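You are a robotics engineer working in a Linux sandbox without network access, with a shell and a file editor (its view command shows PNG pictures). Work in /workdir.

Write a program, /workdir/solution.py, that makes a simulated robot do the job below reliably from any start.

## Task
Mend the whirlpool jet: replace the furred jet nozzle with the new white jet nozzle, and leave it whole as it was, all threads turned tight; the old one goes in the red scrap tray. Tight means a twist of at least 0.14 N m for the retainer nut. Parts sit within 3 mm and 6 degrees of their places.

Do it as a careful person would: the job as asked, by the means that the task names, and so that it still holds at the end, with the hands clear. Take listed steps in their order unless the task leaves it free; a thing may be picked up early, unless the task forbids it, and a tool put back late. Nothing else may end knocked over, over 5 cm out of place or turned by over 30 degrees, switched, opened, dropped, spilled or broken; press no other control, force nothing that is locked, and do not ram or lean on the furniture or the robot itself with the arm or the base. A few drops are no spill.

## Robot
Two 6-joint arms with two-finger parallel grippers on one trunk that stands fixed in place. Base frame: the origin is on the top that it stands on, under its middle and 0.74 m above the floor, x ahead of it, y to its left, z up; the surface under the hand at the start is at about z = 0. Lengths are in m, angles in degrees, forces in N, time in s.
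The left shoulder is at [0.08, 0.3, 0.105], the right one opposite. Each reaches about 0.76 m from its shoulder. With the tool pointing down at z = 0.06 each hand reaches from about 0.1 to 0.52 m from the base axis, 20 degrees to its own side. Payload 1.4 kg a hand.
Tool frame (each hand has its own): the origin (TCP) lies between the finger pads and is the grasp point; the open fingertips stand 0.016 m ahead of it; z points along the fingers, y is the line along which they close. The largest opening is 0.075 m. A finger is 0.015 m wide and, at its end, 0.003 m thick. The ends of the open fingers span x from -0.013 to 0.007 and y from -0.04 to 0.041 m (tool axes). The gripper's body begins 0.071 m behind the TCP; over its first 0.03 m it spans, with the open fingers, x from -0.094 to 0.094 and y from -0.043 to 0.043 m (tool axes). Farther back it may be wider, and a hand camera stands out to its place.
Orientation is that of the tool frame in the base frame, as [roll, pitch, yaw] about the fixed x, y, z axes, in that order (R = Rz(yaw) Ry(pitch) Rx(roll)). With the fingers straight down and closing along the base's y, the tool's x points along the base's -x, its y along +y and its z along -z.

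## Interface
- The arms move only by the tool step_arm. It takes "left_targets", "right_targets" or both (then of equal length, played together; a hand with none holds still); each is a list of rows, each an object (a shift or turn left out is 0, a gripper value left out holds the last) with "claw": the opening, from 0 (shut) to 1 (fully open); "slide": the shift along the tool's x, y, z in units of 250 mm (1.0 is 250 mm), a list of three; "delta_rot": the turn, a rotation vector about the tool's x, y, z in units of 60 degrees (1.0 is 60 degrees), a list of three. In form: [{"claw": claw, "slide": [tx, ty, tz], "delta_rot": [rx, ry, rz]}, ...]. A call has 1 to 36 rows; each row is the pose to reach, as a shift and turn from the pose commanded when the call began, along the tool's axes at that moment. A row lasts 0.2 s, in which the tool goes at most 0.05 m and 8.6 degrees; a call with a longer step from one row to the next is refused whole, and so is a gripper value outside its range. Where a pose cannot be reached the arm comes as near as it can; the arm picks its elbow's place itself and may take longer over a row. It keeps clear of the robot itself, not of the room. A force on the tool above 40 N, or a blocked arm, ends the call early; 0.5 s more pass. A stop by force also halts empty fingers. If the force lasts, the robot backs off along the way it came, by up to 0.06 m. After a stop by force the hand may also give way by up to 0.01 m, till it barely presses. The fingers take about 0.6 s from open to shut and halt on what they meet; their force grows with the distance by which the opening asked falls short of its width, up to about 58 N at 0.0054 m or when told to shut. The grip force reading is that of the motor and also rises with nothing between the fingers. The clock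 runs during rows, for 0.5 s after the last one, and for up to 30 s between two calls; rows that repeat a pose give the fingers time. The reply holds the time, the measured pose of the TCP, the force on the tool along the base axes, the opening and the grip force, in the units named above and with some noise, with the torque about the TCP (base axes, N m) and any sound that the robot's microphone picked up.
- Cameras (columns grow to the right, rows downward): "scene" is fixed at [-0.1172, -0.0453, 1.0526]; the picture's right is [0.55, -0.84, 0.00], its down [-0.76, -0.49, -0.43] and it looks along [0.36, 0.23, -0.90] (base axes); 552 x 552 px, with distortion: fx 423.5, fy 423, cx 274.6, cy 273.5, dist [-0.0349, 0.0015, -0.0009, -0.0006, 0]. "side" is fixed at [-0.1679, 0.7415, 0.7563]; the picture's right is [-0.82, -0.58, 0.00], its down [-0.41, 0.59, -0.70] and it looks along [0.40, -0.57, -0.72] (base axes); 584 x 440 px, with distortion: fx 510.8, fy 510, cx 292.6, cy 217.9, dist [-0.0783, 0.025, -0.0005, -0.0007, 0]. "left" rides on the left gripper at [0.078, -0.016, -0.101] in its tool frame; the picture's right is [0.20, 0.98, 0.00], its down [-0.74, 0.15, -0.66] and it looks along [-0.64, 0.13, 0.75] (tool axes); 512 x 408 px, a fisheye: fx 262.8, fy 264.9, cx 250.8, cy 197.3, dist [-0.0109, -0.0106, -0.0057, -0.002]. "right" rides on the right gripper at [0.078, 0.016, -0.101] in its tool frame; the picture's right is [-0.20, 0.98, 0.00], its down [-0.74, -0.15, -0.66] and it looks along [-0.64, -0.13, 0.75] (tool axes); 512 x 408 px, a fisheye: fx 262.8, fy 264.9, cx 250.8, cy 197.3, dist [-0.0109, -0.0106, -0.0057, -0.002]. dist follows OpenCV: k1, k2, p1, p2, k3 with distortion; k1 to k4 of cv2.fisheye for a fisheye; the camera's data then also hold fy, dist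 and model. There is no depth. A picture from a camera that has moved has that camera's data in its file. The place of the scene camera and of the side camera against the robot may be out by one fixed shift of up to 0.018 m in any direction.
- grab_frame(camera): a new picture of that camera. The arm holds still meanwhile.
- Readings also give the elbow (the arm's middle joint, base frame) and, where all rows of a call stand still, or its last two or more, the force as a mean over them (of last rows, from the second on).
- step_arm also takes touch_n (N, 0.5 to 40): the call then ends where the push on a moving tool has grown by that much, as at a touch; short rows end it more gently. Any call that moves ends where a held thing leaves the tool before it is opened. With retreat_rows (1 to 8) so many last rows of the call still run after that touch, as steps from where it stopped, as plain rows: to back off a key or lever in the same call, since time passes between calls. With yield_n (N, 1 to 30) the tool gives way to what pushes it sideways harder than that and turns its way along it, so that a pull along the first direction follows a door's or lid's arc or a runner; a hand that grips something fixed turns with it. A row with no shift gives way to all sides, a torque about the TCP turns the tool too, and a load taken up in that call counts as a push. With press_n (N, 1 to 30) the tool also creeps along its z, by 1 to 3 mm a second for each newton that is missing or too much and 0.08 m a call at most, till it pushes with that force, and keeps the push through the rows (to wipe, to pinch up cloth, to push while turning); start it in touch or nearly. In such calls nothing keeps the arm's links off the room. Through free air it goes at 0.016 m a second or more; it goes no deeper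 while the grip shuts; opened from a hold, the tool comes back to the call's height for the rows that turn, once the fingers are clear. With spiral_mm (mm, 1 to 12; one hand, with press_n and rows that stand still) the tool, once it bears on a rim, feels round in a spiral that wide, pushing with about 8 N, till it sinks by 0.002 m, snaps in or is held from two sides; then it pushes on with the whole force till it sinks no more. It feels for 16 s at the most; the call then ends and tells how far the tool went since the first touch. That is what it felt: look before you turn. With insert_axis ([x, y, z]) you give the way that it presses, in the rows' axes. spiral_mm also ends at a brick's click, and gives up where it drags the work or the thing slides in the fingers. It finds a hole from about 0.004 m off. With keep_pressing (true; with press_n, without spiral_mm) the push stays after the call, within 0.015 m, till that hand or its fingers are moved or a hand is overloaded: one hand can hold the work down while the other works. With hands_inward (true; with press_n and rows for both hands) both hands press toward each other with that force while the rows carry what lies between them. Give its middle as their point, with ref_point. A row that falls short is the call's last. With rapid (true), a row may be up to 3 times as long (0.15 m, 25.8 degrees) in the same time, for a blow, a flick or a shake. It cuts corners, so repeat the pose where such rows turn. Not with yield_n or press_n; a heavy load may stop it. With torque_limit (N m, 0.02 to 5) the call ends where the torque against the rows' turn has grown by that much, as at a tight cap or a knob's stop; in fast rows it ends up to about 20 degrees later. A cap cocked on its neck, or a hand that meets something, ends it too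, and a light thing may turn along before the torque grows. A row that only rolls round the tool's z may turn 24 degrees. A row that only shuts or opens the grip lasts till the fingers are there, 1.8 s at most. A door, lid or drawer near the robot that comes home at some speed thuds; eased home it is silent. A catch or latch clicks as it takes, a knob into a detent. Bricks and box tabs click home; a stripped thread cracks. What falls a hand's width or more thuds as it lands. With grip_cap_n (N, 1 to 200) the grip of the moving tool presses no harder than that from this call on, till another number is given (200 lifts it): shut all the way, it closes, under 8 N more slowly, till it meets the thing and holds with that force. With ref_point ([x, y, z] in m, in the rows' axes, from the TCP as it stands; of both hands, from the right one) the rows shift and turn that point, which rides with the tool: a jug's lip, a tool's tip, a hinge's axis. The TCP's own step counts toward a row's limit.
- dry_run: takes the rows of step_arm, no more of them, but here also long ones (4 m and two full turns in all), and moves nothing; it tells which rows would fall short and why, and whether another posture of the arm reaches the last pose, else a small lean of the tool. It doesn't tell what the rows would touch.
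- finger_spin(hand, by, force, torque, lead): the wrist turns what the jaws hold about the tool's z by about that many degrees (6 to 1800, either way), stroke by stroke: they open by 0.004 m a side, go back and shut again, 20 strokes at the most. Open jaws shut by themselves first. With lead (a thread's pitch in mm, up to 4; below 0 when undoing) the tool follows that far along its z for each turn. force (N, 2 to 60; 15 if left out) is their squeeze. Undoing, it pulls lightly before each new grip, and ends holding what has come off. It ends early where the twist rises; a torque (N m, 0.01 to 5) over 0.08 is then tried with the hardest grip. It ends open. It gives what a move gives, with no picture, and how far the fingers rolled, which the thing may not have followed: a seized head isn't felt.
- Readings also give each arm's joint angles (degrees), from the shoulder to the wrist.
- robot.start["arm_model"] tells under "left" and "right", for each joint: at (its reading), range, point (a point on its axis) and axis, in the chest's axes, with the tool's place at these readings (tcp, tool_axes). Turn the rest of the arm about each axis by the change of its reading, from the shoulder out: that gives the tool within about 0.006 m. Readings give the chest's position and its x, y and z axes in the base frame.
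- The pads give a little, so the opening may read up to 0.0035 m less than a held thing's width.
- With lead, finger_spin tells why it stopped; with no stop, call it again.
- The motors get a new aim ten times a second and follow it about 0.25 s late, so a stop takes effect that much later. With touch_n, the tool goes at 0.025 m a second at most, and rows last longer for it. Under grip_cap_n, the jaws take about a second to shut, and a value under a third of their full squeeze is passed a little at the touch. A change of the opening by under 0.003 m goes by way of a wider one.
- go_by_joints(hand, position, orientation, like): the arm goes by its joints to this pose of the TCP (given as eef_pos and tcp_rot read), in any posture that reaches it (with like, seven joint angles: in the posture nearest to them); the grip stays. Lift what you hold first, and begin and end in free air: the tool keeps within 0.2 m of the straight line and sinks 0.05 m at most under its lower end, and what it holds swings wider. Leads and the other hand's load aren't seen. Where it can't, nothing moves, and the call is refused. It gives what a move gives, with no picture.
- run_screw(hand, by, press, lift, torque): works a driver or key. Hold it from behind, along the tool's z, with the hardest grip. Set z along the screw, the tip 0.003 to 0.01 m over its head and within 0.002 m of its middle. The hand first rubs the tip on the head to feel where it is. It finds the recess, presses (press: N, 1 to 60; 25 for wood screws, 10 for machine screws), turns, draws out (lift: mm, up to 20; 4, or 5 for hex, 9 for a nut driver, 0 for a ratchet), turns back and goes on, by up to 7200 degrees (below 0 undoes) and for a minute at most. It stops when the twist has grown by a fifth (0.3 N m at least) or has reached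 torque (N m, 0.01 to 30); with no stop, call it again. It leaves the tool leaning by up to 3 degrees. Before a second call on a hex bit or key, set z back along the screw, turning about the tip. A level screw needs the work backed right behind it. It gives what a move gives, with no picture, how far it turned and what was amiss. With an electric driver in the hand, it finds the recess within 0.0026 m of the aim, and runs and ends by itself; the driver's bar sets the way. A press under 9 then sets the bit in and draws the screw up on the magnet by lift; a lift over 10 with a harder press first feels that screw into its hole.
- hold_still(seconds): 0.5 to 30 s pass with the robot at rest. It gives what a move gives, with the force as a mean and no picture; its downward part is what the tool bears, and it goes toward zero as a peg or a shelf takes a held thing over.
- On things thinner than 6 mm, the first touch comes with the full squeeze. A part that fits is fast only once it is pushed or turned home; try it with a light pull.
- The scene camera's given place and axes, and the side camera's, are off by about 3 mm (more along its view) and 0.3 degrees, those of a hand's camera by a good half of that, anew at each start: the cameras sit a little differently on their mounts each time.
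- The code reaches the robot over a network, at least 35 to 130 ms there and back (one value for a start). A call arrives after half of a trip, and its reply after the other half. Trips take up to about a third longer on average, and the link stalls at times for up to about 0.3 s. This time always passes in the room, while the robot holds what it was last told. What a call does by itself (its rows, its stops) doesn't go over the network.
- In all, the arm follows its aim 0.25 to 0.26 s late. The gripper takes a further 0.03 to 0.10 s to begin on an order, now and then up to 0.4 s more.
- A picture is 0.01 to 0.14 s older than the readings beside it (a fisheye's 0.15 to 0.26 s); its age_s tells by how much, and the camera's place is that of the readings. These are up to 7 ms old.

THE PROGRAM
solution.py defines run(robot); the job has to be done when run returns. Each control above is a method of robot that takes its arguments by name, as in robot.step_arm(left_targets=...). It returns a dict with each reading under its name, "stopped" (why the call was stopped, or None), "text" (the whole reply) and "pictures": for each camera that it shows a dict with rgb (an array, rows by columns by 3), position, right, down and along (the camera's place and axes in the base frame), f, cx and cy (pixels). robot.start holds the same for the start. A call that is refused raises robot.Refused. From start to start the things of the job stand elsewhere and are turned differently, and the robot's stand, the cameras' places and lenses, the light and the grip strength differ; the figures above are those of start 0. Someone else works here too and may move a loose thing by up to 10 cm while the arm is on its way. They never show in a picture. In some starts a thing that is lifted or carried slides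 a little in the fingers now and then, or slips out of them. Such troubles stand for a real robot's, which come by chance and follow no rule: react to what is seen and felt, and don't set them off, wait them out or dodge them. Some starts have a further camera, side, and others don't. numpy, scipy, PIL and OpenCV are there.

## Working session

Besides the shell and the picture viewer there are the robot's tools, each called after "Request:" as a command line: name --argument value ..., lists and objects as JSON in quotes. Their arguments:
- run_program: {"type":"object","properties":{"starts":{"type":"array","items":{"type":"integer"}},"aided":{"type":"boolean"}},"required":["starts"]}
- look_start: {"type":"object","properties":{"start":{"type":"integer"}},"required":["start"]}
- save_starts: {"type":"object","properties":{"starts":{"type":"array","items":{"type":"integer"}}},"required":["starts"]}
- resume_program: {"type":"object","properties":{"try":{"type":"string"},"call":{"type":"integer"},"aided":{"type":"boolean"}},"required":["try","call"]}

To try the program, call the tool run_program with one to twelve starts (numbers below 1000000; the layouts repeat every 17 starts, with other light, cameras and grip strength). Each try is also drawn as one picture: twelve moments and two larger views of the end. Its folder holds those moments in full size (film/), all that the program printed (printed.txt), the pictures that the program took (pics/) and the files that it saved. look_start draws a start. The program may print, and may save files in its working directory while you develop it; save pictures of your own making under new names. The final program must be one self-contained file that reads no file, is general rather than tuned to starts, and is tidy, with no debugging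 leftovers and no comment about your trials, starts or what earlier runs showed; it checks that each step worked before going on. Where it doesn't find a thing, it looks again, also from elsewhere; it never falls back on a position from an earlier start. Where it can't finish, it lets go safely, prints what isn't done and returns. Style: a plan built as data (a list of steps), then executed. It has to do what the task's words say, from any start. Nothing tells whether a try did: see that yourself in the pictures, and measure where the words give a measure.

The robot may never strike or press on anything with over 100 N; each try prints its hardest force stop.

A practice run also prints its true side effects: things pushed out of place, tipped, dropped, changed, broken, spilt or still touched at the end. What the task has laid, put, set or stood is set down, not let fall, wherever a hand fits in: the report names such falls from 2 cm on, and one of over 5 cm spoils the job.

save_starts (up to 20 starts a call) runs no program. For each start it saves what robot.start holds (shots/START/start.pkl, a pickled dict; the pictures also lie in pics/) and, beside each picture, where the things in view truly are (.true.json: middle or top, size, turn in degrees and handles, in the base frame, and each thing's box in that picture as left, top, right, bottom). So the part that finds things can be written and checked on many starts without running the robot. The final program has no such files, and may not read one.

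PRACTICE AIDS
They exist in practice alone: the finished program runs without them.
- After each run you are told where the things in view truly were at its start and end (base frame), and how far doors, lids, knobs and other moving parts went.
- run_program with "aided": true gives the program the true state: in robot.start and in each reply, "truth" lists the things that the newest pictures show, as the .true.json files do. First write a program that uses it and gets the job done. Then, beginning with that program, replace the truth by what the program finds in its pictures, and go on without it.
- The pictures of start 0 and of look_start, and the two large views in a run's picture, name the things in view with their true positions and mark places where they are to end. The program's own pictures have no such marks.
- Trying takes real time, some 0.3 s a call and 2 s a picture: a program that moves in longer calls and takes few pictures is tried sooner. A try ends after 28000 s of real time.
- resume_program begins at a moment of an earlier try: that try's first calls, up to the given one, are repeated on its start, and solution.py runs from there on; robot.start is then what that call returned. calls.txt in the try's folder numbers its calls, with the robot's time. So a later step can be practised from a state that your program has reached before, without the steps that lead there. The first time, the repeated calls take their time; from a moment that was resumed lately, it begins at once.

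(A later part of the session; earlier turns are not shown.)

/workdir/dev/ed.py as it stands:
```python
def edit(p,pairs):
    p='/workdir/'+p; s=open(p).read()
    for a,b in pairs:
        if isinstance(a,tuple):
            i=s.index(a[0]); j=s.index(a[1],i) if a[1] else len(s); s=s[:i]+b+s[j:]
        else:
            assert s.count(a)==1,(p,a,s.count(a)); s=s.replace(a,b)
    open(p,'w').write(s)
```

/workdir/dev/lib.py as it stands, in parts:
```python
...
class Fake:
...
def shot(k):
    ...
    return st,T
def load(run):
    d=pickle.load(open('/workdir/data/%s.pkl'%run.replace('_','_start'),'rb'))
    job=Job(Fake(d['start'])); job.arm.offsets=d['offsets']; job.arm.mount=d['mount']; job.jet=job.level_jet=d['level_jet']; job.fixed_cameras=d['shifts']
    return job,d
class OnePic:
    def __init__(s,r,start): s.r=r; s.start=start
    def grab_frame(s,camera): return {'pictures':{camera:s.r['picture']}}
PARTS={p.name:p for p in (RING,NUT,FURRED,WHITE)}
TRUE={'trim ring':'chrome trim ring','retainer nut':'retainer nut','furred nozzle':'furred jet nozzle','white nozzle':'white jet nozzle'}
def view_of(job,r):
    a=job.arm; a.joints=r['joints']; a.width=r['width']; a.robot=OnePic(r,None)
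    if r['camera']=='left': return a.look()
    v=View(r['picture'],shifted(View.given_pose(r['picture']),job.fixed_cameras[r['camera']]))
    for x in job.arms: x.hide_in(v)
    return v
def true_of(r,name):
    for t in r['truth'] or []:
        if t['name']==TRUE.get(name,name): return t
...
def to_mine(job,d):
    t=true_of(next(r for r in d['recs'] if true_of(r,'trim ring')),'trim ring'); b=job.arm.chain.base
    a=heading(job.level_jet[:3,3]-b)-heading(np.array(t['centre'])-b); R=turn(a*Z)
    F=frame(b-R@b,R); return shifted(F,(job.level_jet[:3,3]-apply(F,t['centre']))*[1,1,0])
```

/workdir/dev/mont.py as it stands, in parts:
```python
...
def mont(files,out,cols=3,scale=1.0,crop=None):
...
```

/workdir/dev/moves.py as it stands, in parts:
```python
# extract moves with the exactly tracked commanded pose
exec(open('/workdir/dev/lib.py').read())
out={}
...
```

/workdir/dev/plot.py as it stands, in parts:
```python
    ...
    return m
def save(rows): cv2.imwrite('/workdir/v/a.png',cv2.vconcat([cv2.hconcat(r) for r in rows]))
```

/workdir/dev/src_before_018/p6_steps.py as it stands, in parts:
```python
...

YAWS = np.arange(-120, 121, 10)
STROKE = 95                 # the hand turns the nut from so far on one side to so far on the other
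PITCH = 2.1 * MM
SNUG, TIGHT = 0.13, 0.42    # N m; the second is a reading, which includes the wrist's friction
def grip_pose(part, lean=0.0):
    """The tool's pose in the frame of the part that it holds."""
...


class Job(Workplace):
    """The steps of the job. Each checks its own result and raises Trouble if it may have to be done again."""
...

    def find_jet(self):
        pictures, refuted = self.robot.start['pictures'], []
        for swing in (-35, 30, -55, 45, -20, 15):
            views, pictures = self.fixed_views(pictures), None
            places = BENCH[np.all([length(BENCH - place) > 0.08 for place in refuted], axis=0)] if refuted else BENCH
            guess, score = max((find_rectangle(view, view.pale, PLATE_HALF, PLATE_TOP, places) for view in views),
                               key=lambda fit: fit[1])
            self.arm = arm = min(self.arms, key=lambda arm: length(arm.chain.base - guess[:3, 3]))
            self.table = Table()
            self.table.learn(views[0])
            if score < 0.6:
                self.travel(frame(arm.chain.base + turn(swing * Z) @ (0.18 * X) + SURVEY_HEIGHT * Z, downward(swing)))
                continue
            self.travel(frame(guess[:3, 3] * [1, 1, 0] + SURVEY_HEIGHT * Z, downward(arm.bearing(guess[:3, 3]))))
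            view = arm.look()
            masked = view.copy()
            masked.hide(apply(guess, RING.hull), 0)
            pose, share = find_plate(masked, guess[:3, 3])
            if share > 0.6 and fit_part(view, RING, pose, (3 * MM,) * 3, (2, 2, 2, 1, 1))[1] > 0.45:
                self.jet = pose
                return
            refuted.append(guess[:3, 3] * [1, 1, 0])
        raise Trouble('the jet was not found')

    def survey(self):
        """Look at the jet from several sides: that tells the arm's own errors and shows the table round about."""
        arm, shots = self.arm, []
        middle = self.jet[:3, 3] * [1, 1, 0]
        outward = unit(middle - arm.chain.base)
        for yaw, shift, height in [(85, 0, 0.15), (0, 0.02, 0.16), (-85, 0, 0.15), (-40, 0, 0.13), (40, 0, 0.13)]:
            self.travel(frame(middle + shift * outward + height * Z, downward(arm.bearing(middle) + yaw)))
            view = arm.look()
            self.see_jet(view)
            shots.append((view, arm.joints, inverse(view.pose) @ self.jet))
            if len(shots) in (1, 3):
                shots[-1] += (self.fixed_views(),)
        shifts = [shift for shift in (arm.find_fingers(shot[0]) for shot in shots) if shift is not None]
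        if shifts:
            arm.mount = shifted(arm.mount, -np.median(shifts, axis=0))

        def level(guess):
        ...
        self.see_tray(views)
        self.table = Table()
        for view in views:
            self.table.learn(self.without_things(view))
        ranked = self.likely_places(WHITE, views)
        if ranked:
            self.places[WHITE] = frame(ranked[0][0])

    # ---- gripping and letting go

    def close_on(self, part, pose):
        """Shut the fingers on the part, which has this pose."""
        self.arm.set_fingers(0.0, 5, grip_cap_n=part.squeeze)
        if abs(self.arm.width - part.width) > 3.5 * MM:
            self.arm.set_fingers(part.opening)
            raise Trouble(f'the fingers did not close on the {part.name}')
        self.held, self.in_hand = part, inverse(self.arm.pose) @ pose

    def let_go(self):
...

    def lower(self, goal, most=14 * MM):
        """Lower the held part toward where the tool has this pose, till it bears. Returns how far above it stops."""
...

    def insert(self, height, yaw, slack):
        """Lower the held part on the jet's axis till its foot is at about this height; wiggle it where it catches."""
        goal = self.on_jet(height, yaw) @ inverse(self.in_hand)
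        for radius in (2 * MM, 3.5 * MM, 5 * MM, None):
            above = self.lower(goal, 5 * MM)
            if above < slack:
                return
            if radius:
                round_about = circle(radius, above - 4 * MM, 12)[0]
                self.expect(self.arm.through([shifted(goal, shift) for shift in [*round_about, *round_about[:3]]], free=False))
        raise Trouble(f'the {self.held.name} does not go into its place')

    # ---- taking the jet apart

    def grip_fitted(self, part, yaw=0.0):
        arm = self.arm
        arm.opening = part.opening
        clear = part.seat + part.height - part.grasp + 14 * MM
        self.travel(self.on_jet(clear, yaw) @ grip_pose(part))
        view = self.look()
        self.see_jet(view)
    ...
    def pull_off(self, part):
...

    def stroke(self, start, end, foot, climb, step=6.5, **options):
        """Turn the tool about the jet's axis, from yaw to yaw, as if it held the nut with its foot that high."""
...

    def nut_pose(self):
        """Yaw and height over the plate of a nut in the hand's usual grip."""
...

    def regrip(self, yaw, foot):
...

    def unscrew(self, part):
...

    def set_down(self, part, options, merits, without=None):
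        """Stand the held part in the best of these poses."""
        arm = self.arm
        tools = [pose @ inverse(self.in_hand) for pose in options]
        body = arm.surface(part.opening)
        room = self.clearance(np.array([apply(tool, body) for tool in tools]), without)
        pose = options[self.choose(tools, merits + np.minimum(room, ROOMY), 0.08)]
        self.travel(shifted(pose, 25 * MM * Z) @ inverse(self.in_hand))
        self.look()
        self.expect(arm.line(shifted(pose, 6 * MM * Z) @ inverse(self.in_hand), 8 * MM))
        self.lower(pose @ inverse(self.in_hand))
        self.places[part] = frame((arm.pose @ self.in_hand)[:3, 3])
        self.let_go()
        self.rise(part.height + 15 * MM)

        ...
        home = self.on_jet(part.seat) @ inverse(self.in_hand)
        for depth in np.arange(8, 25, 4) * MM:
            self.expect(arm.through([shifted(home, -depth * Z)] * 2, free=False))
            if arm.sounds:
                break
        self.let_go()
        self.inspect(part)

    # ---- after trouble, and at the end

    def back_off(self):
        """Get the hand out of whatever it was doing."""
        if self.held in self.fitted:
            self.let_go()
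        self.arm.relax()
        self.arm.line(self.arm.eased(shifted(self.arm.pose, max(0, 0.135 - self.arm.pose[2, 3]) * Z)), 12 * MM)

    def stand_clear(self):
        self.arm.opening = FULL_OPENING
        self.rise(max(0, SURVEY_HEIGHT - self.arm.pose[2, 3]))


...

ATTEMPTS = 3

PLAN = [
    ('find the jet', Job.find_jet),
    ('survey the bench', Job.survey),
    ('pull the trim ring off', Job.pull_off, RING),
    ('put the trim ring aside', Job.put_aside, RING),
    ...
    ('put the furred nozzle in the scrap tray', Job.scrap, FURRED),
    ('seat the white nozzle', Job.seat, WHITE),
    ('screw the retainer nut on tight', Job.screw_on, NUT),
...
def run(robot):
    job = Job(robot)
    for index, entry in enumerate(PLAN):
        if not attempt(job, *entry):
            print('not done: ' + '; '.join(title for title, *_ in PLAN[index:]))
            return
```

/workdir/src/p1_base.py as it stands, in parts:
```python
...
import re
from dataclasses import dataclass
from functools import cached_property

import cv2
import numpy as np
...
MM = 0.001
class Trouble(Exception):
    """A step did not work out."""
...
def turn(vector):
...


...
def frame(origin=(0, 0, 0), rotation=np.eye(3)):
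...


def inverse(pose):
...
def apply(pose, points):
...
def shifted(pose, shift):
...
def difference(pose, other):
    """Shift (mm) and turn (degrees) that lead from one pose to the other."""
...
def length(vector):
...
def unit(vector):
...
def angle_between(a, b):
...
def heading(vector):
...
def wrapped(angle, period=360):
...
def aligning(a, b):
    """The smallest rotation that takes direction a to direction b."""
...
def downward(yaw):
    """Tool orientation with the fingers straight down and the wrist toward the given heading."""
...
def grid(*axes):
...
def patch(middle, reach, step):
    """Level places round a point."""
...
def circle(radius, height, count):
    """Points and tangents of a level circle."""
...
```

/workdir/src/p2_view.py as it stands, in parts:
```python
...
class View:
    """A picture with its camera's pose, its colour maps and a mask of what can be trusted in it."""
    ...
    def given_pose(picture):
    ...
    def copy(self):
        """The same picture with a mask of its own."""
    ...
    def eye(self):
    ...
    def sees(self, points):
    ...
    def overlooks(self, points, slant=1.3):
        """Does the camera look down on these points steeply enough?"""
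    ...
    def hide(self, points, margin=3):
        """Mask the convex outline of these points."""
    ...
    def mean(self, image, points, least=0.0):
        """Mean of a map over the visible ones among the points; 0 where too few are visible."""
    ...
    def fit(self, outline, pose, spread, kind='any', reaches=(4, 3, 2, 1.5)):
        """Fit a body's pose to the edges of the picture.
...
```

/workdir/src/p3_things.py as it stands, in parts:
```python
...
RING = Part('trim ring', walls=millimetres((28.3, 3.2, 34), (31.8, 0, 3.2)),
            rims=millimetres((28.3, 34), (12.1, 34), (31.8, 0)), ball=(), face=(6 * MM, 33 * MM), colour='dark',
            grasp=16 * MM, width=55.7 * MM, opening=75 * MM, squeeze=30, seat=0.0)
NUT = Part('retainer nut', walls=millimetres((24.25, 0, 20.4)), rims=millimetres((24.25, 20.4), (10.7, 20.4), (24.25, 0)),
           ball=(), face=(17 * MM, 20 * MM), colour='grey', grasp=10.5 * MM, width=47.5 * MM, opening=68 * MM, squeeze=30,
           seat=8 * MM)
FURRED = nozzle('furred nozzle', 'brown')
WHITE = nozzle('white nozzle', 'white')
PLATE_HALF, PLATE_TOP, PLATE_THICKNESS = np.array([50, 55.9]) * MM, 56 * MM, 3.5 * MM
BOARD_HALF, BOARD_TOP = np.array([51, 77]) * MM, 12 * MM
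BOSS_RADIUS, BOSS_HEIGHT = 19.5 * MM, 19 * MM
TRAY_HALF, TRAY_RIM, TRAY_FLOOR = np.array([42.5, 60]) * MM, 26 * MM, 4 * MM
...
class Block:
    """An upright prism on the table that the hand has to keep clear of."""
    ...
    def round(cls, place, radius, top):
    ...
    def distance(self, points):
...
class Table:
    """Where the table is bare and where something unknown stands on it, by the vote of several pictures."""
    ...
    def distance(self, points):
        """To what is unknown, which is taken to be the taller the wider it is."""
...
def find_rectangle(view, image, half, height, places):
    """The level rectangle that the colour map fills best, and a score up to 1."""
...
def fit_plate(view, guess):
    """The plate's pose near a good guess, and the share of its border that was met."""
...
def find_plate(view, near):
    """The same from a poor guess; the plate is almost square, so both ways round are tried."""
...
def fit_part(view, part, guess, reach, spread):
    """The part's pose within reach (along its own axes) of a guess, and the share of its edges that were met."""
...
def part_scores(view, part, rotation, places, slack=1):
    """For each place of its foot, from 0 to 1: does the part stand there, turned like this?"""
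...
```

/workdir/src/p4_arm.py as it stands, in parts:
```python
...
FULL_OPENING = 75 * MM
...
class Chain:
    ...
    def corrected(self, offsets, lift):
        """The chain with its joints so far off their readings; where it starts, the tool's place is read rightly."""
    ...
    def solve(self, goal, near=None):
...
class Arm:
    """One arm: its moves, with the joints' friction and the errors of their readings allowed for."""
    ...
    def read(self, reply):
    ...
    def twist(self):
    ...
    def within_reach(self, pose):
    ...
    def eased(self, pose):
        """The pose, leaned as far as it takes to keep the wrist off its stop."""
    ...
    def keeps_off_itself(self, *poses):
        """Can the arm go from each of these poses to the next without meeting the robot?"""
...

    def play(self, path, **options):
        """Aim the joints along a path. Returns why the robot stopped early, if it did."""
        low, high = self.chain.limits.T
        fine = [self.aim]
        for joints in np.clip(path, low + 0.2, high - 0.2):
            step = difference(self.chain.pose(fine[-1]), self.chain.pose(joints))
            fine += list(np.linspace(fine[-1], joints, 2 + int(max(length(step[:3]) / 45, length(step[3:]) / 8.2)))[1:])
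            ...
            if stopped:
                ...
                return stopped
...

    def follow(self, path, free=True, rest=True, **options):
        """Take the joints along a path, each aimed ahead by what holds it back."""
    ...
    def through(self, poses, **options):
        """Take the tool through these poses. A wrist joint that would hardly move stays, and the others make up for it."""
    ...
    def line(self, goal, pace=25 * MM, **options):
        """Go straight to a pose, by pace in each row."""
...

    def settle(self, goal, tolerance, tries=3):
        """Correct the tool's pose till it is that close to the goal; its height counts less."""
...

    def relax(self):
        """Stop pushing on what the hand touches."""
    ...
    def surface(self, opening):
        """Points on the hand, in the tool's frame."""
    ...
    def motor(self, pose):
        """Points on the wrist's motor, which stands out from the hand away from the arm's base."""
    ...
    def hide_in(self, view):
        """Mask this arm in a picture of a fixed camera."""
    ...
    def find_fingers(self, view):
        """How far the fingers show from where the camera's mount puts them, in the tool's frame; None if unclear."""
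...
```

```bash
cd /workdir; cat > src/p5_job.py <<'E'


# ---------------------------------------------------------------- knowing where things are

ROOMY = 18 * MM             # more clearance than this is no better
CRAMPED = -5 * MM           # the hand's shape is taken generously, but less clearance than this will not do
SURVEY_HEIGHT = 0.16
ELBOW_ROOM = 0.19           # this far from its base the arm can turn its hand any way
REACH = 0.52
YAWS = np.arange(-120, 121, 10)
FOOT_HALF, FOOT_TOP = np.array([36, 100]) * MM, 8 * MM      # the plate on which an arm stands
BENCH = grid(np.arange(0.0, 0.52, 4 * MM), np.arange(-0.6, 0.6, 4 * MM), [0.0])


class Workplace:
    """The robot at the bench: what it knows of the things there, and how it looks and moves among them."""

    def __init__(self, robot):
        self.robot = robot
        self.arms = [Arm(robot, hand) for hand in ('left', 'right')]
        self.arm = self.arms[0]
        self.scene_shift = np.zeros(3)      # how far the scene camera is from its given place
        self.overview = []                  # the pictures from which the table is mapped
        self.table = Table([])
        self.walls = []
        self.jet = None                     # the middle of the plate's top, as last seen
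        self.level_jet = None               # the same, over all the survey's views
        self.tray = None
        self.fitted = [FURRED, NUT, RING]   # the parts on the jet
        self.places = {}                    # the poses of the loose parts
        self.held = None
        self.in_hand = None                 # the held part's pose in the tool's frame

    # ---- obstacles

    def stack(self):
        middle = self.jet[:3, 3]
        return [Block.round(middle, BOSS_RADIUS, PLATE_TOP + BOSS_HEIGHT)] + [
            Block.round(middle, part.radius, PLATE_TOP + part.seat + part.height) for part in self.fitted]

    def things(self, without=()):
        """What is known to stand on the table."""
        blocks = [Block(frame(arm.base), FOOT_HALF, FOOT_TOP) for arm in self.arms]
        if self.jet is not None:
            blocks += [Block(self.jet, PLATE_HALF, PLATE_TOP), Block(self.jet, BOARD_HALF, BOARD_TOP), *self.stack()]
        if self.tray is not None and 'tray' not in without:
            blocks.append(Block(self.tray, TRAY_HALF, TRAY_RIM))
        for part, pose in self.places.items():
            if part not in without:
                hull = apply(pose, part.hull)
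                blocks.append(Block.round(hull.mean(0), length((hull - hull.mean(0))[:, :2]).max(), hull[:, 2].max()))
        return blocks

    def blocks(self, without=()):
        mast = [Block.round(np.zeros(3), 30 * MM, 1.0), Block.round(np.zeros(3), 52 * MM, 50 * MM)]
        shoulders = [Block.round(arm.base, 45 * MM, 0.05 if 'shoulders' in without else 0.2) for arm in self.arms]
        return self.things(without) + mast + shoulders + self.walls

    def map_table(self):
        """Beyond the table's side there may be a wall."""
        self.table = Table([self.without_things(view) for view in self.overview])
        side = self.table.side(self.arm.base[1])
        self.walls = [Block(frame((side + np.sign(side)) * Y), np.ones(2), 1.0)]

    def body(self, opening=None):
        """Points on the hand and on what it holds, in the tool's frame."""
        points = self.arm.surface(self.arm.width if opening is None else opening)
        return points if self.held is None else np.vstack([points, apply(self.in_hand, self.held.hull[::3])])

    def room(self, tools, body, without=()):
        """For each pose of the tool, the least distance from the hand to an obstacle; what is unknown counts less."""
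        points = np.array([np.vstack([apply(tool, body), self.arm.motor(tool)]) for tool in tools])
        known = np.min([block.distance(points).min(-1) for block in self.blocks(without)], axis=0)
        unknown = self.table.distance(points).min(-1)
        return np.minimum(known, np.where(unknown < 0, 0.3 * unknown, unknown) + 3 * MM)

    def in_sight(self, eye, part, pose):
        """The share of the part that no other thing hides from the eye."""
        marks = apply(pose, part.hull[::5]) + 2 * MM * Z
        rays = marks[:, None] + np.linspace(0.04, 0.7, 24)[:, None] * (eye - marks)[:, None]
        return np.mean(np.min([block.distance(rays).min(-1) for block in self.things([part, 'tray'])], axis=0) > 0)

    # ---- moving

    def choose(self, tools, merits, body, without=(), rise=0.0):
        """Which of these poses of the tool is best, counting the room round the hand there and on its way up?"""
        room = np.min([self.room([shifted(tool, lift * Z) for tool in tools], body, without)
                       for lift in np.linspace(0, rise, 1 + int(rise / (25 * MM)))], axis=0)
        ranked = [index for index in np.argsort(-(merits + np.minimum(room, ROOMY))) if room[index] > CRAMPED]
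        for margin in (12 * MM, 0):
            for index in ranked:
                if self.arm.can_take(tools[index], rise, margin):
                    return index
        raise Trouble('the hand has no room there')

    def travel(self, goal, pace=25 * MM):
        """Up as far as needed, across, and down to a pose."""
        arm = self.arm
        goal = arm.eased(goal)
        stations = self.route([arm.pose, goal])
        if not arm.keeps_off_itself(*stations):
            stations = self.route([arm.pose, self.outward(arm.pose), self.outward(goal), goal])
        if stations[0][2, 3] - arm.pose[2, 3] > 3 * MM:
            self.expect(arm.line(stations[0], pace))
        for station in stations[1:]:
            self.expect(arm.swing(station, pace))
        if stations[-1][2, 3] - goal[2, 3] > 3 * MM:
            self.expect(arm.line(goal, pace))

    def outward(self, pose):
        """The pose moved away from the arm's base and the mast to where the hand can turn freely."""
        for middle in (np.zeros(3), self.arm.base):
            away = (pose[:3, 3] - middle) * [1, 1, 0]
            pose = shifted(pose, max(0, ELBOW_ROOM - length(away)) * unit(away))
        return pose

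    def route(self, poses):
        """The poses raised to the least common height at which the way between them is clear."""
        arm, body, routes = self.arm, self.body(), []
        lowest = max(pose[2, 3] for pose in poses)
        for height in np.arange(lowest, max(lowest + MM, 0.25), 8 * MM):
            stations = [arm.eased(shifted(pose, (height - pose[2, 3]) * Z)) for pose in poses]
            joints = [arm.actual.solve(pose) for pose in stations]
            tools = [arm.actual.pose(step) for a, b in zip(joints[:-1], joints[1:]) for step in np.linspace(a, b, 16)]
            over_table = min(apply(tool, body)[:, 2].min() for tool in tools)
            room = min(self.room(tools, body, ['shoulders']).min(), over_table - 32 * MM, 10 * MM)
            routes.append((room - 0.02 * height, stations))
            if room >= 10 * MM:
                break
        return max(routes, key=lambda route: route[0])[1]

    def expect(self, stopped):
        """Check that a move ran to its end and that nothing was lost on the way."""
        if self.held is not None and self.arm.width < self.held.width - 6 * MM:
            part, self.held = self.held, None
            if part not in self.fitted:
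                self.places[part] = frame((self.arm.pose @ self.in_hand)[:3, 3] * [1, 1, 0])
            raise Trouble(f'the {part.name} slipped out of the fingers')
        if stopped:
            raise Trouble(stopped)

    def rise(self, height, pace=12 * MM):
        self.expect(self.arm.line(self.arm.eased(shifted(self.arm.pose, height * Z)), pace))

    # ---- looking

    def look(self):
        """A picture of the hand's camera in which the hand and what it holds are masked."""
        view = self.arm.look()
        if self.held is not None:
            self.see_held(view)
            view.hide(apply(self.arm.pose @ self.in_hand, self.held.hull), 4)
        return view

    def look_at(self, place, heights, part=WHITE, near=None):
        """Take the hand's camera to where it would show a part at this place, if it can with the tool turned as in near."""
        arm = self.arm
        near = arm.pose if near is None else near
        tools = [frame(place * [1, 1, 0] + height * Z, downward(arm.bearing(place) + yaw)) @ frame(back * X)
                 for yaw in YAWS[::2] for back in (0, -30 * MM, 35 * MM) for height in heights]
        merits = np.array([0.03 * self.in_sight(apply(tool, arm.mount[:3, 3]), part, frame(place)) - 0.05 * tool[2, 3]
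                           - 5e-5 * length(difference(tool, near)[3:]) - 0.05 * length(tool[:2, 3] - place[:2])
                           for tool in tools])
        if self.held is None:
            arm.opening = FULL_OPENING
        tools = [arm.eased(tool) for tool in tools]
        self.travel(tools[self.choose(tools, merits, self.body(arm.opening or None))])
        return self.look()

    def look_about(self, start):
        """Pairs of pictures, the hand's and the scene camera's, that cover the table outward from a place."""
        places = patch(start * [1, 1, 0], 2 * REACH, 0.14)
        reach = length(places - self.arm.base)
        places = places[(reach > 0.1) & (reach < REACH - 0.05) & (places[:, 0] > 0.03)
                        & (self.table.read(self.table.to_beyond, places) > 0)]
        for place in sorted(places, key=lambda place: length(place - start))[:12]:
            with suppress(Trouble):
                yield [self.look_at(place, (0.13, 0.16)), self.look_from_above()]

    def look_from_above(self, pictures=None):
        picture = (pictures or self.robot.grab_frame(camera='scene')['pictures'])['scene']
        view = View(picture, shifted(View.given_pose(picture), self.scene_shift))
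        for arm in self.arms:
            arm.hide_in(view)
        return view

    def without_things(self, view, without=()):
        masked = view.copy()
        for block in self.things(without):
            masked.hide(block.hull, 2)
        return masked

    def see_held(self, view):
        pose, share = fit_part(view, self.held, self.arm.pose @ self.in_hand, (8 * MM, MM, 8 * MM), (4, 0.6, 4, 0.6, 4))
        if share > 0.45:
            self.in_hand = inverse(self.arm.pose) @ pose

    def see_jet(self, view):
        """Take the jet's pose from a picture of the hand's camera."""
        masked = view.copy()
        for block in self.stack():
            masked.hide(block.hull)
        fits = [fit_plate(masked, self.jet)]
        if fits[0][1] < 0.7:
            fits.append(find_plate(masked, self.jet[:3, 3]))
        pose, share = max(fits, key=lambda fit: fit[1])
        if share < 0.55:
            raise Trouble('the jet does not show clearly')
        self.jet = pose

    def on_jet(self, height, yaw=0.0, jet=None):
        """A frame on the jet's axis, at this height over the plate and turned by yaw from the arm's bearing."""
        jet = self.jet if jet is None else jet
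        return frame(apply(jet, height * Z), aligning(Z, jet[:3, 2]) @ turn((self.arm.bearing(jet[:3, 3]) + yaw) * Z))

    def see_fitted(self, view, part):
        """How far (mm) the part stands above its seat, how far off the axis (mm) and how tilted; None if not there."""
        seat = self.on_jet(part.seat)
        pose, share = fit_part(view, part, shifted(seat, 3 * MM * Z), (3 * MM, 3 * MM, 6 * MM), (1, 1, 4, 1.5, 1.5))
        miss = inverse(seat) @ pose
        return (miss[2, 3] / MM, length(miss[:2, 3]) / MM, angle_between(miss[:3, 2], Z)) if share > 0.4 else None

    def see_tray(self, views):
        fits = [find_rectangle(view, view.red, TRAY_HALF, 0.7 * TRAY_RIM, BENCH) for view in views]
        pose, score = max(fits, key=lambda fit: fit[1])
        if score > 0.6:
            self.tray = pose
        return score > 0.6

    def possible(self, part, places):
        """Those of the places at which the part can stand: on the table and not inside another thing."""
        aside = np.min([block.distance(places + 10 * MM * Z) for block in self.blocks([part, 'tray'])], axis=0)
        return places[np.minimum(aside, self.table.read(self.table.to_beyond, places)) > 0.2 * part.radius]

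    def likely_places(self, part, views):
        """Places where the part may stand, the likeliest first."""
        places = self.possible(part, patch(self.arm.base, REACH, 2.5 * MM))
        sightings, maps = [], []
        for view in views:
            view = self.without_things(view, [part, 'tray'])
            near = view.overlooks(places)
            scores = np.zeros(len(places))
            scores[near] = part_scores(view, part, np.eye(3), places[near])
            maps.append((view, scores.copy()))
            for _ in range(3):
                if scores.max() > 0.3:
                    sightings.append(places[scores.argmax()])
                    scores[length(places - sightings[-1]) < 25 * MM] = 0
        merits = []
        for place in sightings:
            close = length(places - place) < 12 * MM
            votes = [scores[close].max() for view, scores in maps
                     if view.sees(place + part.hull).mean() > 0.8 and view.overlooks(place)]
            merits.append((sum(votes) + 0.35) / (len(votes) + 1))
        ranked = []
        for index in np.argsort(-np.array(merits)):
            if merits[index] > 0.35 and all(length(sightings[index] - place) > 25 * MM for place in ranked):
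                ranked.append(sightings[index])
        return ranked

    def see_loose(self, view, part, reach):
        """Find the part within reach of its last known place."""
        guess = self.places[part]
        if self.in_sight(view.eye, part, guess) < 1:
            view = view.copy()
            view.hide(Block(self.jet, PLATE_HALF, PLATE_TOP).hull, 2)
        places = self.possible(part, patch(guess[:3, 3], reach, 1.5 * MM))
        scores = part_scores(view, part, guess[:3, :3], places, 2)
        if scores.max(initial=0) < 0.3:
            return False
        pose, share = fit_part(view, part, frame(places[scores.argmax()], guess[:3, :3]), (3 * MM, 3 * MM, 3 * MM),
                               (4, 4, 2.5, 1, 1))
        if share > 0.5:
            self.places[part] = frame(pose[:3, 3], guess[:3, :3])
        return share > 0.5
E
python3 - <<'E'
exec(open('/workdir/dev/ed.py').read())
edit('src/p1_base.py',[("from dataclasses","from contextlib import suppress\nfrom dataclasses")])
edit('src/p4_arm.py',[
("    def play(self",'''    def can_take(self, pose, rise, margin):
        """Can the tool take this pose, coming down from so far above, and stray from it toward the robot by a margin?"""
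        above = self.eased(shifted(pose, rise * Z))
        astray = [shifted(pose, margin * (unit((middle - pose[:3, 3]) * [1, 1, 0]) - Z)) for middle in (0, self.base)]
        return self.within_reach(pose) and self.within_reach(above) and self.keeps_off_itself(above, pose, *astray)

    def play(self'''),
("    def settle(self",'''    def swing(self, goal, pace):
        """Go to a pose with all joints turning evenly."""
        target, way = self.actual.solve(goal), difference(self.pose, goal)
        count = 1 + int(max(length(way[:3]) * MM / pace, abs(target - self.joints).max() / 7, length(way[3:]) / 7))
        return self.follow(np.linspace(self.joints, target, count + 1)[1:])

    def settle(self'''),
])
edit('src/p6_steps.py',[
("YAWS = np.arange(-120, 121, 10)\n",""),
(("    def find_jet","    # ---- gripping"),'''    def find_jet(self):
        pictures, refuted = self.robot.start['pictures'], []
        for swing in (-35, -60, -20, -45, 0, -70):
            above, pictures = self.look_from_above(pictures), None
            places = BENCH[np.all([length(BENCH - place) > 0.08 for place in refuted], axis=0)] if refuted else BENCH
            guess, score = find_rectangle(above, above.pale, PLATE_HALF, PLATE_TOP, places)
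            self.arm = arm = min(self.arms, key=lambda arm: length(arm.base - guess[:3, 3]))
            self.overview = [above]
            self.map_table()
            if score < 0.6:
                bearing = swing * np.sign(arm.base[1])
                self.travel(frame(arm.base + turn(bearing * Z) @ (ELBOW_ROOM * X) + SURVEY_HEIGHT * Z, downward(bearing)))
                continue
            self.travel(frame(guess[:3, 3] * [1, 1, 0] + SURVEY_HEIGHT * Z, downward(arm.bearing(guess[:3, 3]))))
            view = arm.look()
            masked = view.copy()
            masked.hide(apply(guess, RING.hull), 0)
            pose, share = find_plate(masked, guess[:3, 3])
            if share > 0.55 and fit_part(view, RING, pose, (3 * MM,) * 3, (2, 2, 2, 1, 1))[1] > 0.4:
                self.jet = pose
                return
            refuted.append(guess[:3, 3] * [1, 1, 0])
        raise Trouble('the jet was not found')

    def survey(self):
        """Look at the jet from several sides: that tells the arm's own errors and shows the table round about."""
        arm, shots, pictures = self.arm, [], []
        middle = self.jet[:3, 3] * [1, 1, 0]
        outward = unit(middle - arm.base)
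        for yaw, shift, height in [(85, 0, 0.15), (0, 0.02, 0.16), (-85, 0, 0.15), (-40, 0, 0.13), (40, 0, 0.13)]:
            self.travel(frame(middle + shift * outward + height * Z, downward(arm.bearing(middle) + yaw)))
            view = arm.look()
            with suppress(Trouble):
                self.see_jet(view)
                shots.append((view, arm.joints, inverse(view.pose) @ self.jet))
            if abs(yaw) > 60:
                pictures.append(self.look_from_above())
        if len(shots) < 4:
            raise Trouble('the jet does not show clearly')
        self.calibrate(shots)
        for view, joints, _ in shots:
            view.pose = arm.actual.pose(joints) @ arm.mount
        places = patch(self.jet[:3, 3], 40 * MM, 2 * MM)
        pose, score = max((find_rectangle(view, view.pale, PLATE_HALF, PLATE_TOP, places) for view in pictures),
                          key=lambda fit: fit[1])
        if score > 0.5:
            self.scene_shift += self.jet[:3, 3] - pose[:3, 3]
            for view in pictures:
                view.pose = shifted(view.pose, self.jet[:3, 3] - pose[:3, 3])
        self.overview = [shot[0] for shot in shots] + pictures
        self.see_tray(self.overview)
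        self.map_table()

    def calibrate(self, shots):
        """Find the camera's mount and the joints' offsets with which all pictures show the jet level and at one place."""
        arm = self.arm
        shifts = [shift for shift in (arm.find_fingers(view) for view, *_ in shots) if shift is not None]
        if shifts:
            arm.mount = shifted(arm.mount, -np.median(shifts, axis=0))

        def unpacked(guess):
            return arm.chain.corrected(guess[:6], guess[6] * MM), frame([*guess[7:9] * MM, PLATE_TOP], turn(guess[9] * Z))

        def misses(guess):
            chain, jet = unpacked(guess)
            off = np.array([difference(jet, chain.pose(joints) @ arm.mount @ seen) for _, joints, seen in shots])
            off[:, 5] = wrapped(off[:, 5], 180)
            return np.r_[(off / [1, 1, 0.6, 0.4, 0.4, 0.4]).ravel(), guess[:7] / [0.3, 0.7, 1.5, 3, 3, 3, 3]]

        start = np.r_[np.zeros(7), self.jet[:2, 3] / MM, heading(self.jet[:3, 0])]
        arm.actual, self.jet = unpacked(least_squares(misses, start, loss='soft_l1').x)
        self.level_jet = self.jet

    def find_tray(self):
        if self.tray is None and not any(self.see_tray(views) for views in self.look_about(self.jet[:3, 3])):
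            raise Trouble('the tray was not found')

    def find_spare(self, part):
        self.locate(part, [self.overview])
        self.map_table()

'''),
(("    def insert(self","    # ---- taking the jet apart"),""),
(("    def set_down(self","    # ---- after trouble"),'''    def set_down(self, part, options, merits, without=()):
        """Stand the held part in the best of these poses."""
        arm = self.arm
        tools = [pose @ inverse(self.in_hand) for pose in options]
        pose = options[self.choose(tools, merits, arm.surface(part.opening), without, 0.08)]
        self.travel(shifted(pose, 25 * MM * Z) @ inverse(self.in_hand))
        self.look()
        self.expect(arm.line(shifted(pose, 6 * MM * Z) @ inverse(self.in_hand), 8 * MM))
        if self.lower(pose @ inverse(self.in_hand)) > 6 * MM:
            raise Trouble(f'something is in the way of the {part.name}')
        self.places[part] = frame((arm.pose @ self.in_hand)[:3, 3] * [1, 1, 0] + pose[2, 3] * Z)
        self.let_go()
        self.rise(part.height + 15 * MM)

    def spots(self):
        """Bare places on the table, and how good each is for parking a part."""
        spots = patch(self.jet[:3, 3] * [1, 1, 0], 0.28, 12 * MM)
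        reach = length(spots - self.arm.base)
        room = np.minimum(self.table.read(self.table.to_doubtful, spots) + 15 * MM,
                          np.min([block.distance(spots) for block in self.blocks()], axis=0))
        merits = (np.minimum(room, 75 * MM) - 0.06 * length(spots - self.jet[:3, 3])
                  - np.maximum(0, 0.17 - reach) - 0.3 * np.maximum(0, reach - 0.32)
                  - 0.5 * np.maximum(0, 0.19 - length(spots))
                  - 0.4 * np.maximum(0, 0.1 - self.table.read(self.table.to_beyond, spots)))
        best = [index for index in np.argsort(-merits) if room[index] > 45 * MM][:40]
        return spots[best], merits[best]

    def put_aside(self, part):
        self.fetch(part)
        spots, merits = self.spots()
        if not len(spots):
            raise Trouble('there is no room on the table')
        yaws = np.arange(-60, 61, 30)
        self.set_down(part, [frame(spot, turn((self.arm.bearing(spot) + yaw) * Z)) for spot in spots for yaw in yaws],
                      (merits[:, None] - 5e-5 * abs(yaws)).ravel())
        if not self.see_loose(self.look(), part, 15 * MM):
            self.locate(part)

    def scrap(self, part):
        self.fetch(part)
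        for _ in range(3):
            self.find_tray()
            before = self.tray[:3, 3]
            if not self.see_tray([self.look_at(before, (0.12, 0.15)), self.look_from_above()]):
                self.tray = None
            elif length(self.tray[:3, 3] - before) < 30 * MM:
                break
        else:
            raise Trouble('the tray does not show clearly')
        ways = grid(YAWS, [0, -20, 20])
        places = [apply(self.tray, along * MM * Y) * [1, 1, 0] + TRAY_FLOOR * Z for _, along in ways]
        self.set_down(part, [frame(place, turn((self.arm.bearing(place) + yaw) * Z)) for place, (yaw, _) in zip(places, ways)],
                      -abs(ways) @ [5e-5, 1e-4], ['tray'])
        if not self.see_loose(self.look(), part, 15 * MM):
            self.locate(part)
        if Block(self.tray, TRAY_HALF, 1.0).distance(self.places[part][:3, 3]) > 0:
            raise Trouble(f'the {part.name} is not in the tray')

    def plan_grip(self, part):
        """The part's pose, turned about its axis to suit the hand, and the tool's pose in its frame."""
        arm, place = self.arm, self.places[part][:3, 3]
        ways = grid(YAWS, [0, -12, 12, -24, 24])
        poses = [frame(place, turn((arm.bearing(place) + yaw) * Z)) for yaw, _ in ways]
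        tools = [pose @ grip_pose(part, lean) for pose, (_, lean) in zip(poses, ways)]
        sight = [self.in_sight(apply(tool, arm.mount[:3, 3]) + 20 * MM * Z, part, poses[0]) for tool in tools]
        best = self.choose(tools, 0.006 * np.array(sight) - abs(ways) @ [3e-5, 2e-4], arm.surface(part.opening), [part], 0.06)
        return poses[best], grip_pose(part, ways[best, 1])

    def confirm(self, part):
        """Look closely whether the part stands at or near its supposed place."""
        for _ in range(2):
            near = None
            with suppress(Trouble):
                near = np.matmul(*self.plan_grip(part))
            view = self.look_at(self.places[part][:3, 3], (0.085, 0.11, 0.14), part, near)
            if self.see_loose(view, part, 20 * MM):
                return True
            if not self.see_loose(view, part, 0.13):
                break
        return False

    def locate(self, part, pictures=()):
        """Make sure of a loose part's place; if it is not where it was, look about for it."""
        with suppress(Trouble):
            if part in self.places and self.confirm(part):
                return
        refuted = []
        last = self.places.pop(part, self.jet)[:3, 3]
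        for views in chain(pictures, self.look_about(last)):
            for place in self.likely_places(part, views)[:3]:
                if all(length(place - other) > 20 * MM for other in refuted):
                    self.places[part] = frame(place)
                    with suppress(Trouble):
                        if self.confirm(part):
                            return
                    refuted.append(place)
                    del self.places[part]
        raise Trouble(f'the {part.name} was not found')

    def fetch(self, part):
        """Have the part in the hand."""
        if self.held == part:
            return
        arm = self.arm
        self.locate(part)
        pose, grip = self.plan_grip(part)
        over = (part.height - part.grasp + 14 * MM) * Z
        arm.opening = part.opening
        self.travel(shifted(pose @ grip, over), 15 * MM)
        view = self.look()
        if not self.see_loose(view, part, 10 * MM) and self.in_sight(view.eye, part, pose) > 0.8:
            raise Trouble(f'the {part.name} is not where it was')
        pose = frame(self.places[part][:3, 3], pose[:3, :3])
        arm.settle(shifted(pose @ grip, over), 2 * MM, 2)
        self.expect(arm.line(pose @ grip, 6 * MM))
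        arm.settle(pose @ grip, MM)
        self.close_on(part, pose)
        del self.places[part]
        self.rise(30 * MM, 8 * MM)

    # ---- putting the jet together

    def line_up(self, height, yaw):
        """Bring the held part down onto the jet's axis in short steps, looking before each, till its foot is that high."""
        self.see_jet(self.look())
        for _ in range(3):
            for above in (9 * MM, 4 * MM, 0):
                self.expect(self.arm.line(self.on_jet(height + above, yaw) @ inverse(self.in_hand), 3 * MM))
                self.see_jet(self.look())
            miss = difference(self.arm.pose @ self.in_hand, self.on_jet(height, yaw))
            if length(miss[:2]) < 1.2 and length(miss[3:5]) < 1.5:
                break

    def insert(self, part, yaw, entry, depth, slack):
        """Carry the part over the jet and lower it, from where it enters, till its foot is down to about this depth."""
        self.fetch(part)
        top = max([BOSS_HEIGHT] + [other.seat + other.height for other in self.fitted])
        self.travel(self.on_jet(top + 14 * MM, yaw) @ inverse(self.in_hand))
        for aside in (0 * X, X, -X, Y, -Y):
            self.line_up(entry + 3 * MM, yaw)
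            if self.lower(self.on_jet(depth, yaw) @ frame(1.5 * MM * aside) @ inverse(self.in_hand), 5 * MM) < slack:
                self.fitted.append(part)
                return
            self.arm.relax()
            self.expect(self.arm.line(self.on_jet(entry + 16 * MM, yaw) @ inverse(self.in_hand), 4 * MM))
        raise Trouble(f'the {part.name} does not go into its place')

    def sits(self, part):
        """Look, from several sides if need be, whether the part sits in its place."""
        self.rise(max(0.115 - self.arm.pose[2, 3], 20 * MM))
        for yaw in (None, -50, 50):
            if yaw:
                self.travel(frame(self.jet[:3, 3] * [1, 1, 0] + 0.12 * Z, downward(self.arm.bearing(self.jet[:3, 3]) + yaw)))
            view = self.look()
            self.see_jet(view)
            seen = self.see_fitted(view, part)
            if seen and np.all(np.array(seen) < [1.8, 2.5, 5]):
                return True
        return False

    def seat(self, part):
        self.pull_off(part)
        self.insert(part, 0, BOSS_HEIGHT, part.seat, 4 * MM)
        self.let_go()
        if not self.sits(part):
            raise Trouble(f'the {part.name} does not sit in its place')

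    def tighten(self):
        """Turn the nut on slowly. True once it stands against the full twist."""
        yaw, height = self.nut_pose()
        if not self.stroke(yaw, yaw - 30, height, 0, 1.2, free=False, torque_limit=2 * SNUG):
            return False
        yaw, height = self.nut_pose()
        for step in np.arange(1, 14) * 1.5:
            self.expect(self.stroke(yaw - step, yaw - step, height, 0, free=False))
            if self.arm.twist > TIGHT:
                return True
        return False

    def screw_on(self, part):
        self.unscrew(part)
        self.insert(part, STROKE, BOSS_HEIGHT + 8 * MM, part.seat + 6 * MM, 5 * MM)
        foot, sink = part.seat + 6.5 * MM, PITCH * 2 * STROKE / 360
        for _ in range(14):
            yaw, height = self.nut_pose()
            if self.stroke(yaw, -STROKE, height - 3 * MM, -sink, free=False, torque_limit=SNUG):
                if self.nut_pose()[0] < 45 - STROKE:
                    self.regrip(20, foot)
                if self.tighten():
                    break
            else:
                foot = max(foot - sink, part.seat)
            self.regrip(STROKE, foot)
        else:
            raise Trouble(f'the {part.name} does not get tight')
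        self.let_go()
        if not self.sits(part):
            raise Trouble(f'the {part.name} is tight but not home')

    def snap_on(self, part):
        arm = self.arm
        self.pull_off(part)
        self.insert(part, 0, NUT.seat + NUT.height, 3 * MM, 5 * MM)
        arm.sounds.clear()
        home = self.on_jet(part.seat) @ inverse(self.in_hand)
        for depth in np.arange(8, 29, 4) * MM:
            self.expect(arm.through([shifted(home, -depth * Z)] * 2, free=False))
            if arm.sounds:
                break
        snapped = bool(arm.sounds)
        self.let_go()
        if not (snapped and self.sits(part)):
            raise Trouble(f'the {part.name} has not snapped home')

'''),
("    def stand_clear(self):\n",'''    def give_up(self):
        """Free the hand: set what it holds down on a bare spot."""
        for _ in range(ATTEMPTS):
            with suppress(Trouble, self.robot.Refused):
                if self.held is not None:
                    self.put_aside(self.held)
                self.stand_clear()
                return
            self.back_off()

    def stand_clear(self):
'''),
("ATTEMPTS = 3\n\n",""),
("STROKE = 95 ","ATTEMPTS = 3                # at each step\nSTROKE = 95 "),
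("    ('pull the trim ring off'","    ('find the scrap tray', Job.find_tray),\n    ('find the white nozzle', Job.find_spare, WHITE),\n    ('pull the trim ring off'"),
("            print('not done","            job.give_up()\n            print('not done"),
])
edit('src/p1_base.py',[("from functools import cached_property\n","from functools import cached_property\nfrom itertools import chain\n")])
edit('src/p6_steps.py',[("            chain, jet = unpacked(guess)\n            off = np.array([difference(jet, chain.pose(joints)","            actual, jet = unpacked(guess)\n            off = np.array([difference(jet, actual.pose(joints)")])
edit('dev/lib.py',[(("def load(run)","class OnePic"),'''def load(run):
    """Job after the survey, rebuilt from the recorded pictures with the present code."""
    d=pickle.load(open('/workdir/data/%s.pkl'%run.replace('_','_start'),'rb'))
    job=Job(Fake(d['start'])); rs=[r for r in d['recs'] if r['title'].startswith('survey') and r['camera']!='side'][:7]
    q=list(rs); a=job.arm
    class Rb:
        def grab_frame(s,camera): r=q.pop(0); assert r['camera']==camera; return {'pictures':{camera:r['picture']}}
    def travel(*x): a.joints=q[0]['joints']; a.width=q[0]['width']
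    job.robot=a.robot=Rb(); job.travel=travel; job.jet=rs[0]['jet']; job.survey(); del job.travel
    a.keeps_off_itself=lambda *p: True
    return job,d
'''),
(("    v=View(r['picture'],shifted","def true_of"),"    return job.look_from_above({'scene':r['picture']})\n"),
("b=job.arm.chain.base","b=job.arm.base")])
E
cat > /tmp/t1.py <<'E'
exec(open('/workdir/dev/lib.py').read())
ims=[]
for k in [0,1,2,4,5,6,7,8,9,10,11,12]:
    job,d=load('013_%d'%k); r=d['recs'][0]
    tw=np.array(next(true_of(r,'white nozzle') for r in d['recs'] if true_of(r,'white nozzle'))['centre']); tj=np.array(next(true_of(r,'trim ring') for r in d['recs'] if true_of(r,'trim ring'))['centre'])
    t0=time.time(); L=job.likely_places(WHITE,job.overview)
    print(k,'off',job.arm.chain.home-job.arm.actual.home,'jet err',(job.jet[:3,3]-tj)[:2]*1000,'scene',job.scene_shift*1000,'wall-jet %.3f'%(job.walls[0].pose[1,3]-1-tj[1]),'white',[np.round((p-tw)[:2]*1000) .tolist() for p in L[:4]],'%.1fs'%(time.time()-t0),flush=True)
    job.places[WHITE]=frame(tw*[1,1,0]); job.map_table(); T=job.table
    for part in (RING,NUT):
        s,m=job.spots(); yaws=np.arange(-60,61,30); opts=[frame(p,turn((job.arm.bearing(p)+y)*Z)) for p in s for y in yaws]
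        i=job.choose([o@grip_pose(part) for o in opts],(m[:,None]-5e-5*abs(yaws)).ravel(),job.arm.surface(part.opening),(),0.08); job.places[part]=opts[i]
    im=np.zeros(T.seen.shape+(3,),np.uint8); im[T.seen>0]=(120,190,230); im[T.to_unknown<0]=(200,60,60); im[T.to_beyond<0]=(120,30,30)
    def px(p): c=(np.array(p[:2])-[T.XS[0],T.YS[0]])/T.CELL; return int(c[1]),int(c[0])
    for b in job.blocks(): cv2.polylines(im,[cv2.convexHull(np.array([px(p) for p in b.hull]))],True,(0,160,0),1)
    for p,c in ((RING,(255,255,255)),(NUT,(90,90,90)),(WHITE,(0,0,255))): cv2.circle(im,px(job.places[p][:3,3]),int(p.radius/T.CELL),c,-1)
    im=np.ascontiguousarray(im[::-1,::-1][20:, 30:260]); im=cv2.resize(im,None,fx=1.6,fy=1.6,interpolation=cv2.INTER_NEAREST); cv2.putText(im,str(k),(5,18),0,0.6,(0,255,255),2); ims.append(im)
mont(ims,'/workdir/v/a.png',4,1.0)
E
python3 /tmp/t1.py
```

```text
0 off [ 0.    0.29  0.51 -1.12 -0.88  2.01] jet err [1.83 0.82] scene [ 2.5 -0.5  0. ] wall-jet 0.245 white [[-0.0, 4.0]] 2.2s
1 off [-0.    0.52  0.33 -1.16 -0.29 -0.02] jet err [ 1.11 -0.99] scene [16.  2.  0.] wall-jet 0.243 white [[1.0, -3.0], [-419.0, 352.0]] 1.9s
2 off [-0.   -0.07  1.52  0.55 -1.19  2.74] jet err [2.38 0.99] scene [ 1.71 -2.34 -0.  ] wall-jet 0.253 white [[-1.0, 2.0]] 2.0s
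4 off [-0.    0.22  0.37 -0.06 -0.24  0.49] jet err [ 2.56 -0.55] scene [4. 0. 0.] wall-jet 0.211 white [[1.0, -3.0], [-181.0, -155.0]] 1.8s
5 off [ 0.    0.2  -0.45  0.11 -0.27 -0.24] jet err [ 2.53 -0.03] scene [ 1.07  0.93 -0.  ] wall-jet 0.245 white [[3.0, 2.0], [262.0, -320.0], [292.0, 82.0], [-112.0, -562.0]] 1.6s
6 off [-0.    0.12  0.34  2.13  1.16 -2.21] jet err [ 0.73 -1.06] scene [0. 0. 0.] wall-jet 0.251 white [[3.0, 4.0]] 1.9s
7 off [-0.    0.04  1.39  0.27  0.1  -2.3 ] jet err [ 2.31 -1.68] scene [12.  2.  0.] wall-jet 0.243 white [[4.0, -2.0]] 1.3s
8 off [-0.   -0.12 -1.02 -4.63  1.39  1.73] jet err [ 1.93 -3.61] scene [0. 0. 0.] wall-jet 0.249 white [[1.0, -4.0], [168.0, -29.0]] 1.4s
9 off [ 0.   -0.22 -0.48 -2.25  0.55  3.41] jet err [ 1.8  -1.17] scene [0. 0. 0.] wall-jet 0.245 white [[4.0, -2.0], [-89.0, -62.0]] 1.7s
10 off [ 0.   -0.04  0.64  3.68  0.42  0.59] jet err [2.3  0.32] scene [0. 0. 0.] wall-jet 0.247 white [[-0.0, -1.0], [-88.0, 19.0]] 1.6s
11 off [-0.   -0.04  0.02 -0.31  2.22  1.41] jet err [ 0.36 -1.21] scene [0. 0. 0.] wall-jet 0.247 white [[-0.0, -1.0], [300.0, -278.0]] 1.6s
12 off [-0.    0.22  0.76  7.07 -1.2   1.9 ] jet err [-0.23  1.3 ] scene [ 8. -4.  0.] wall-jet 0.249 white [[1.0, -1.0], [248.0, 339.0]] 1.6s
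```

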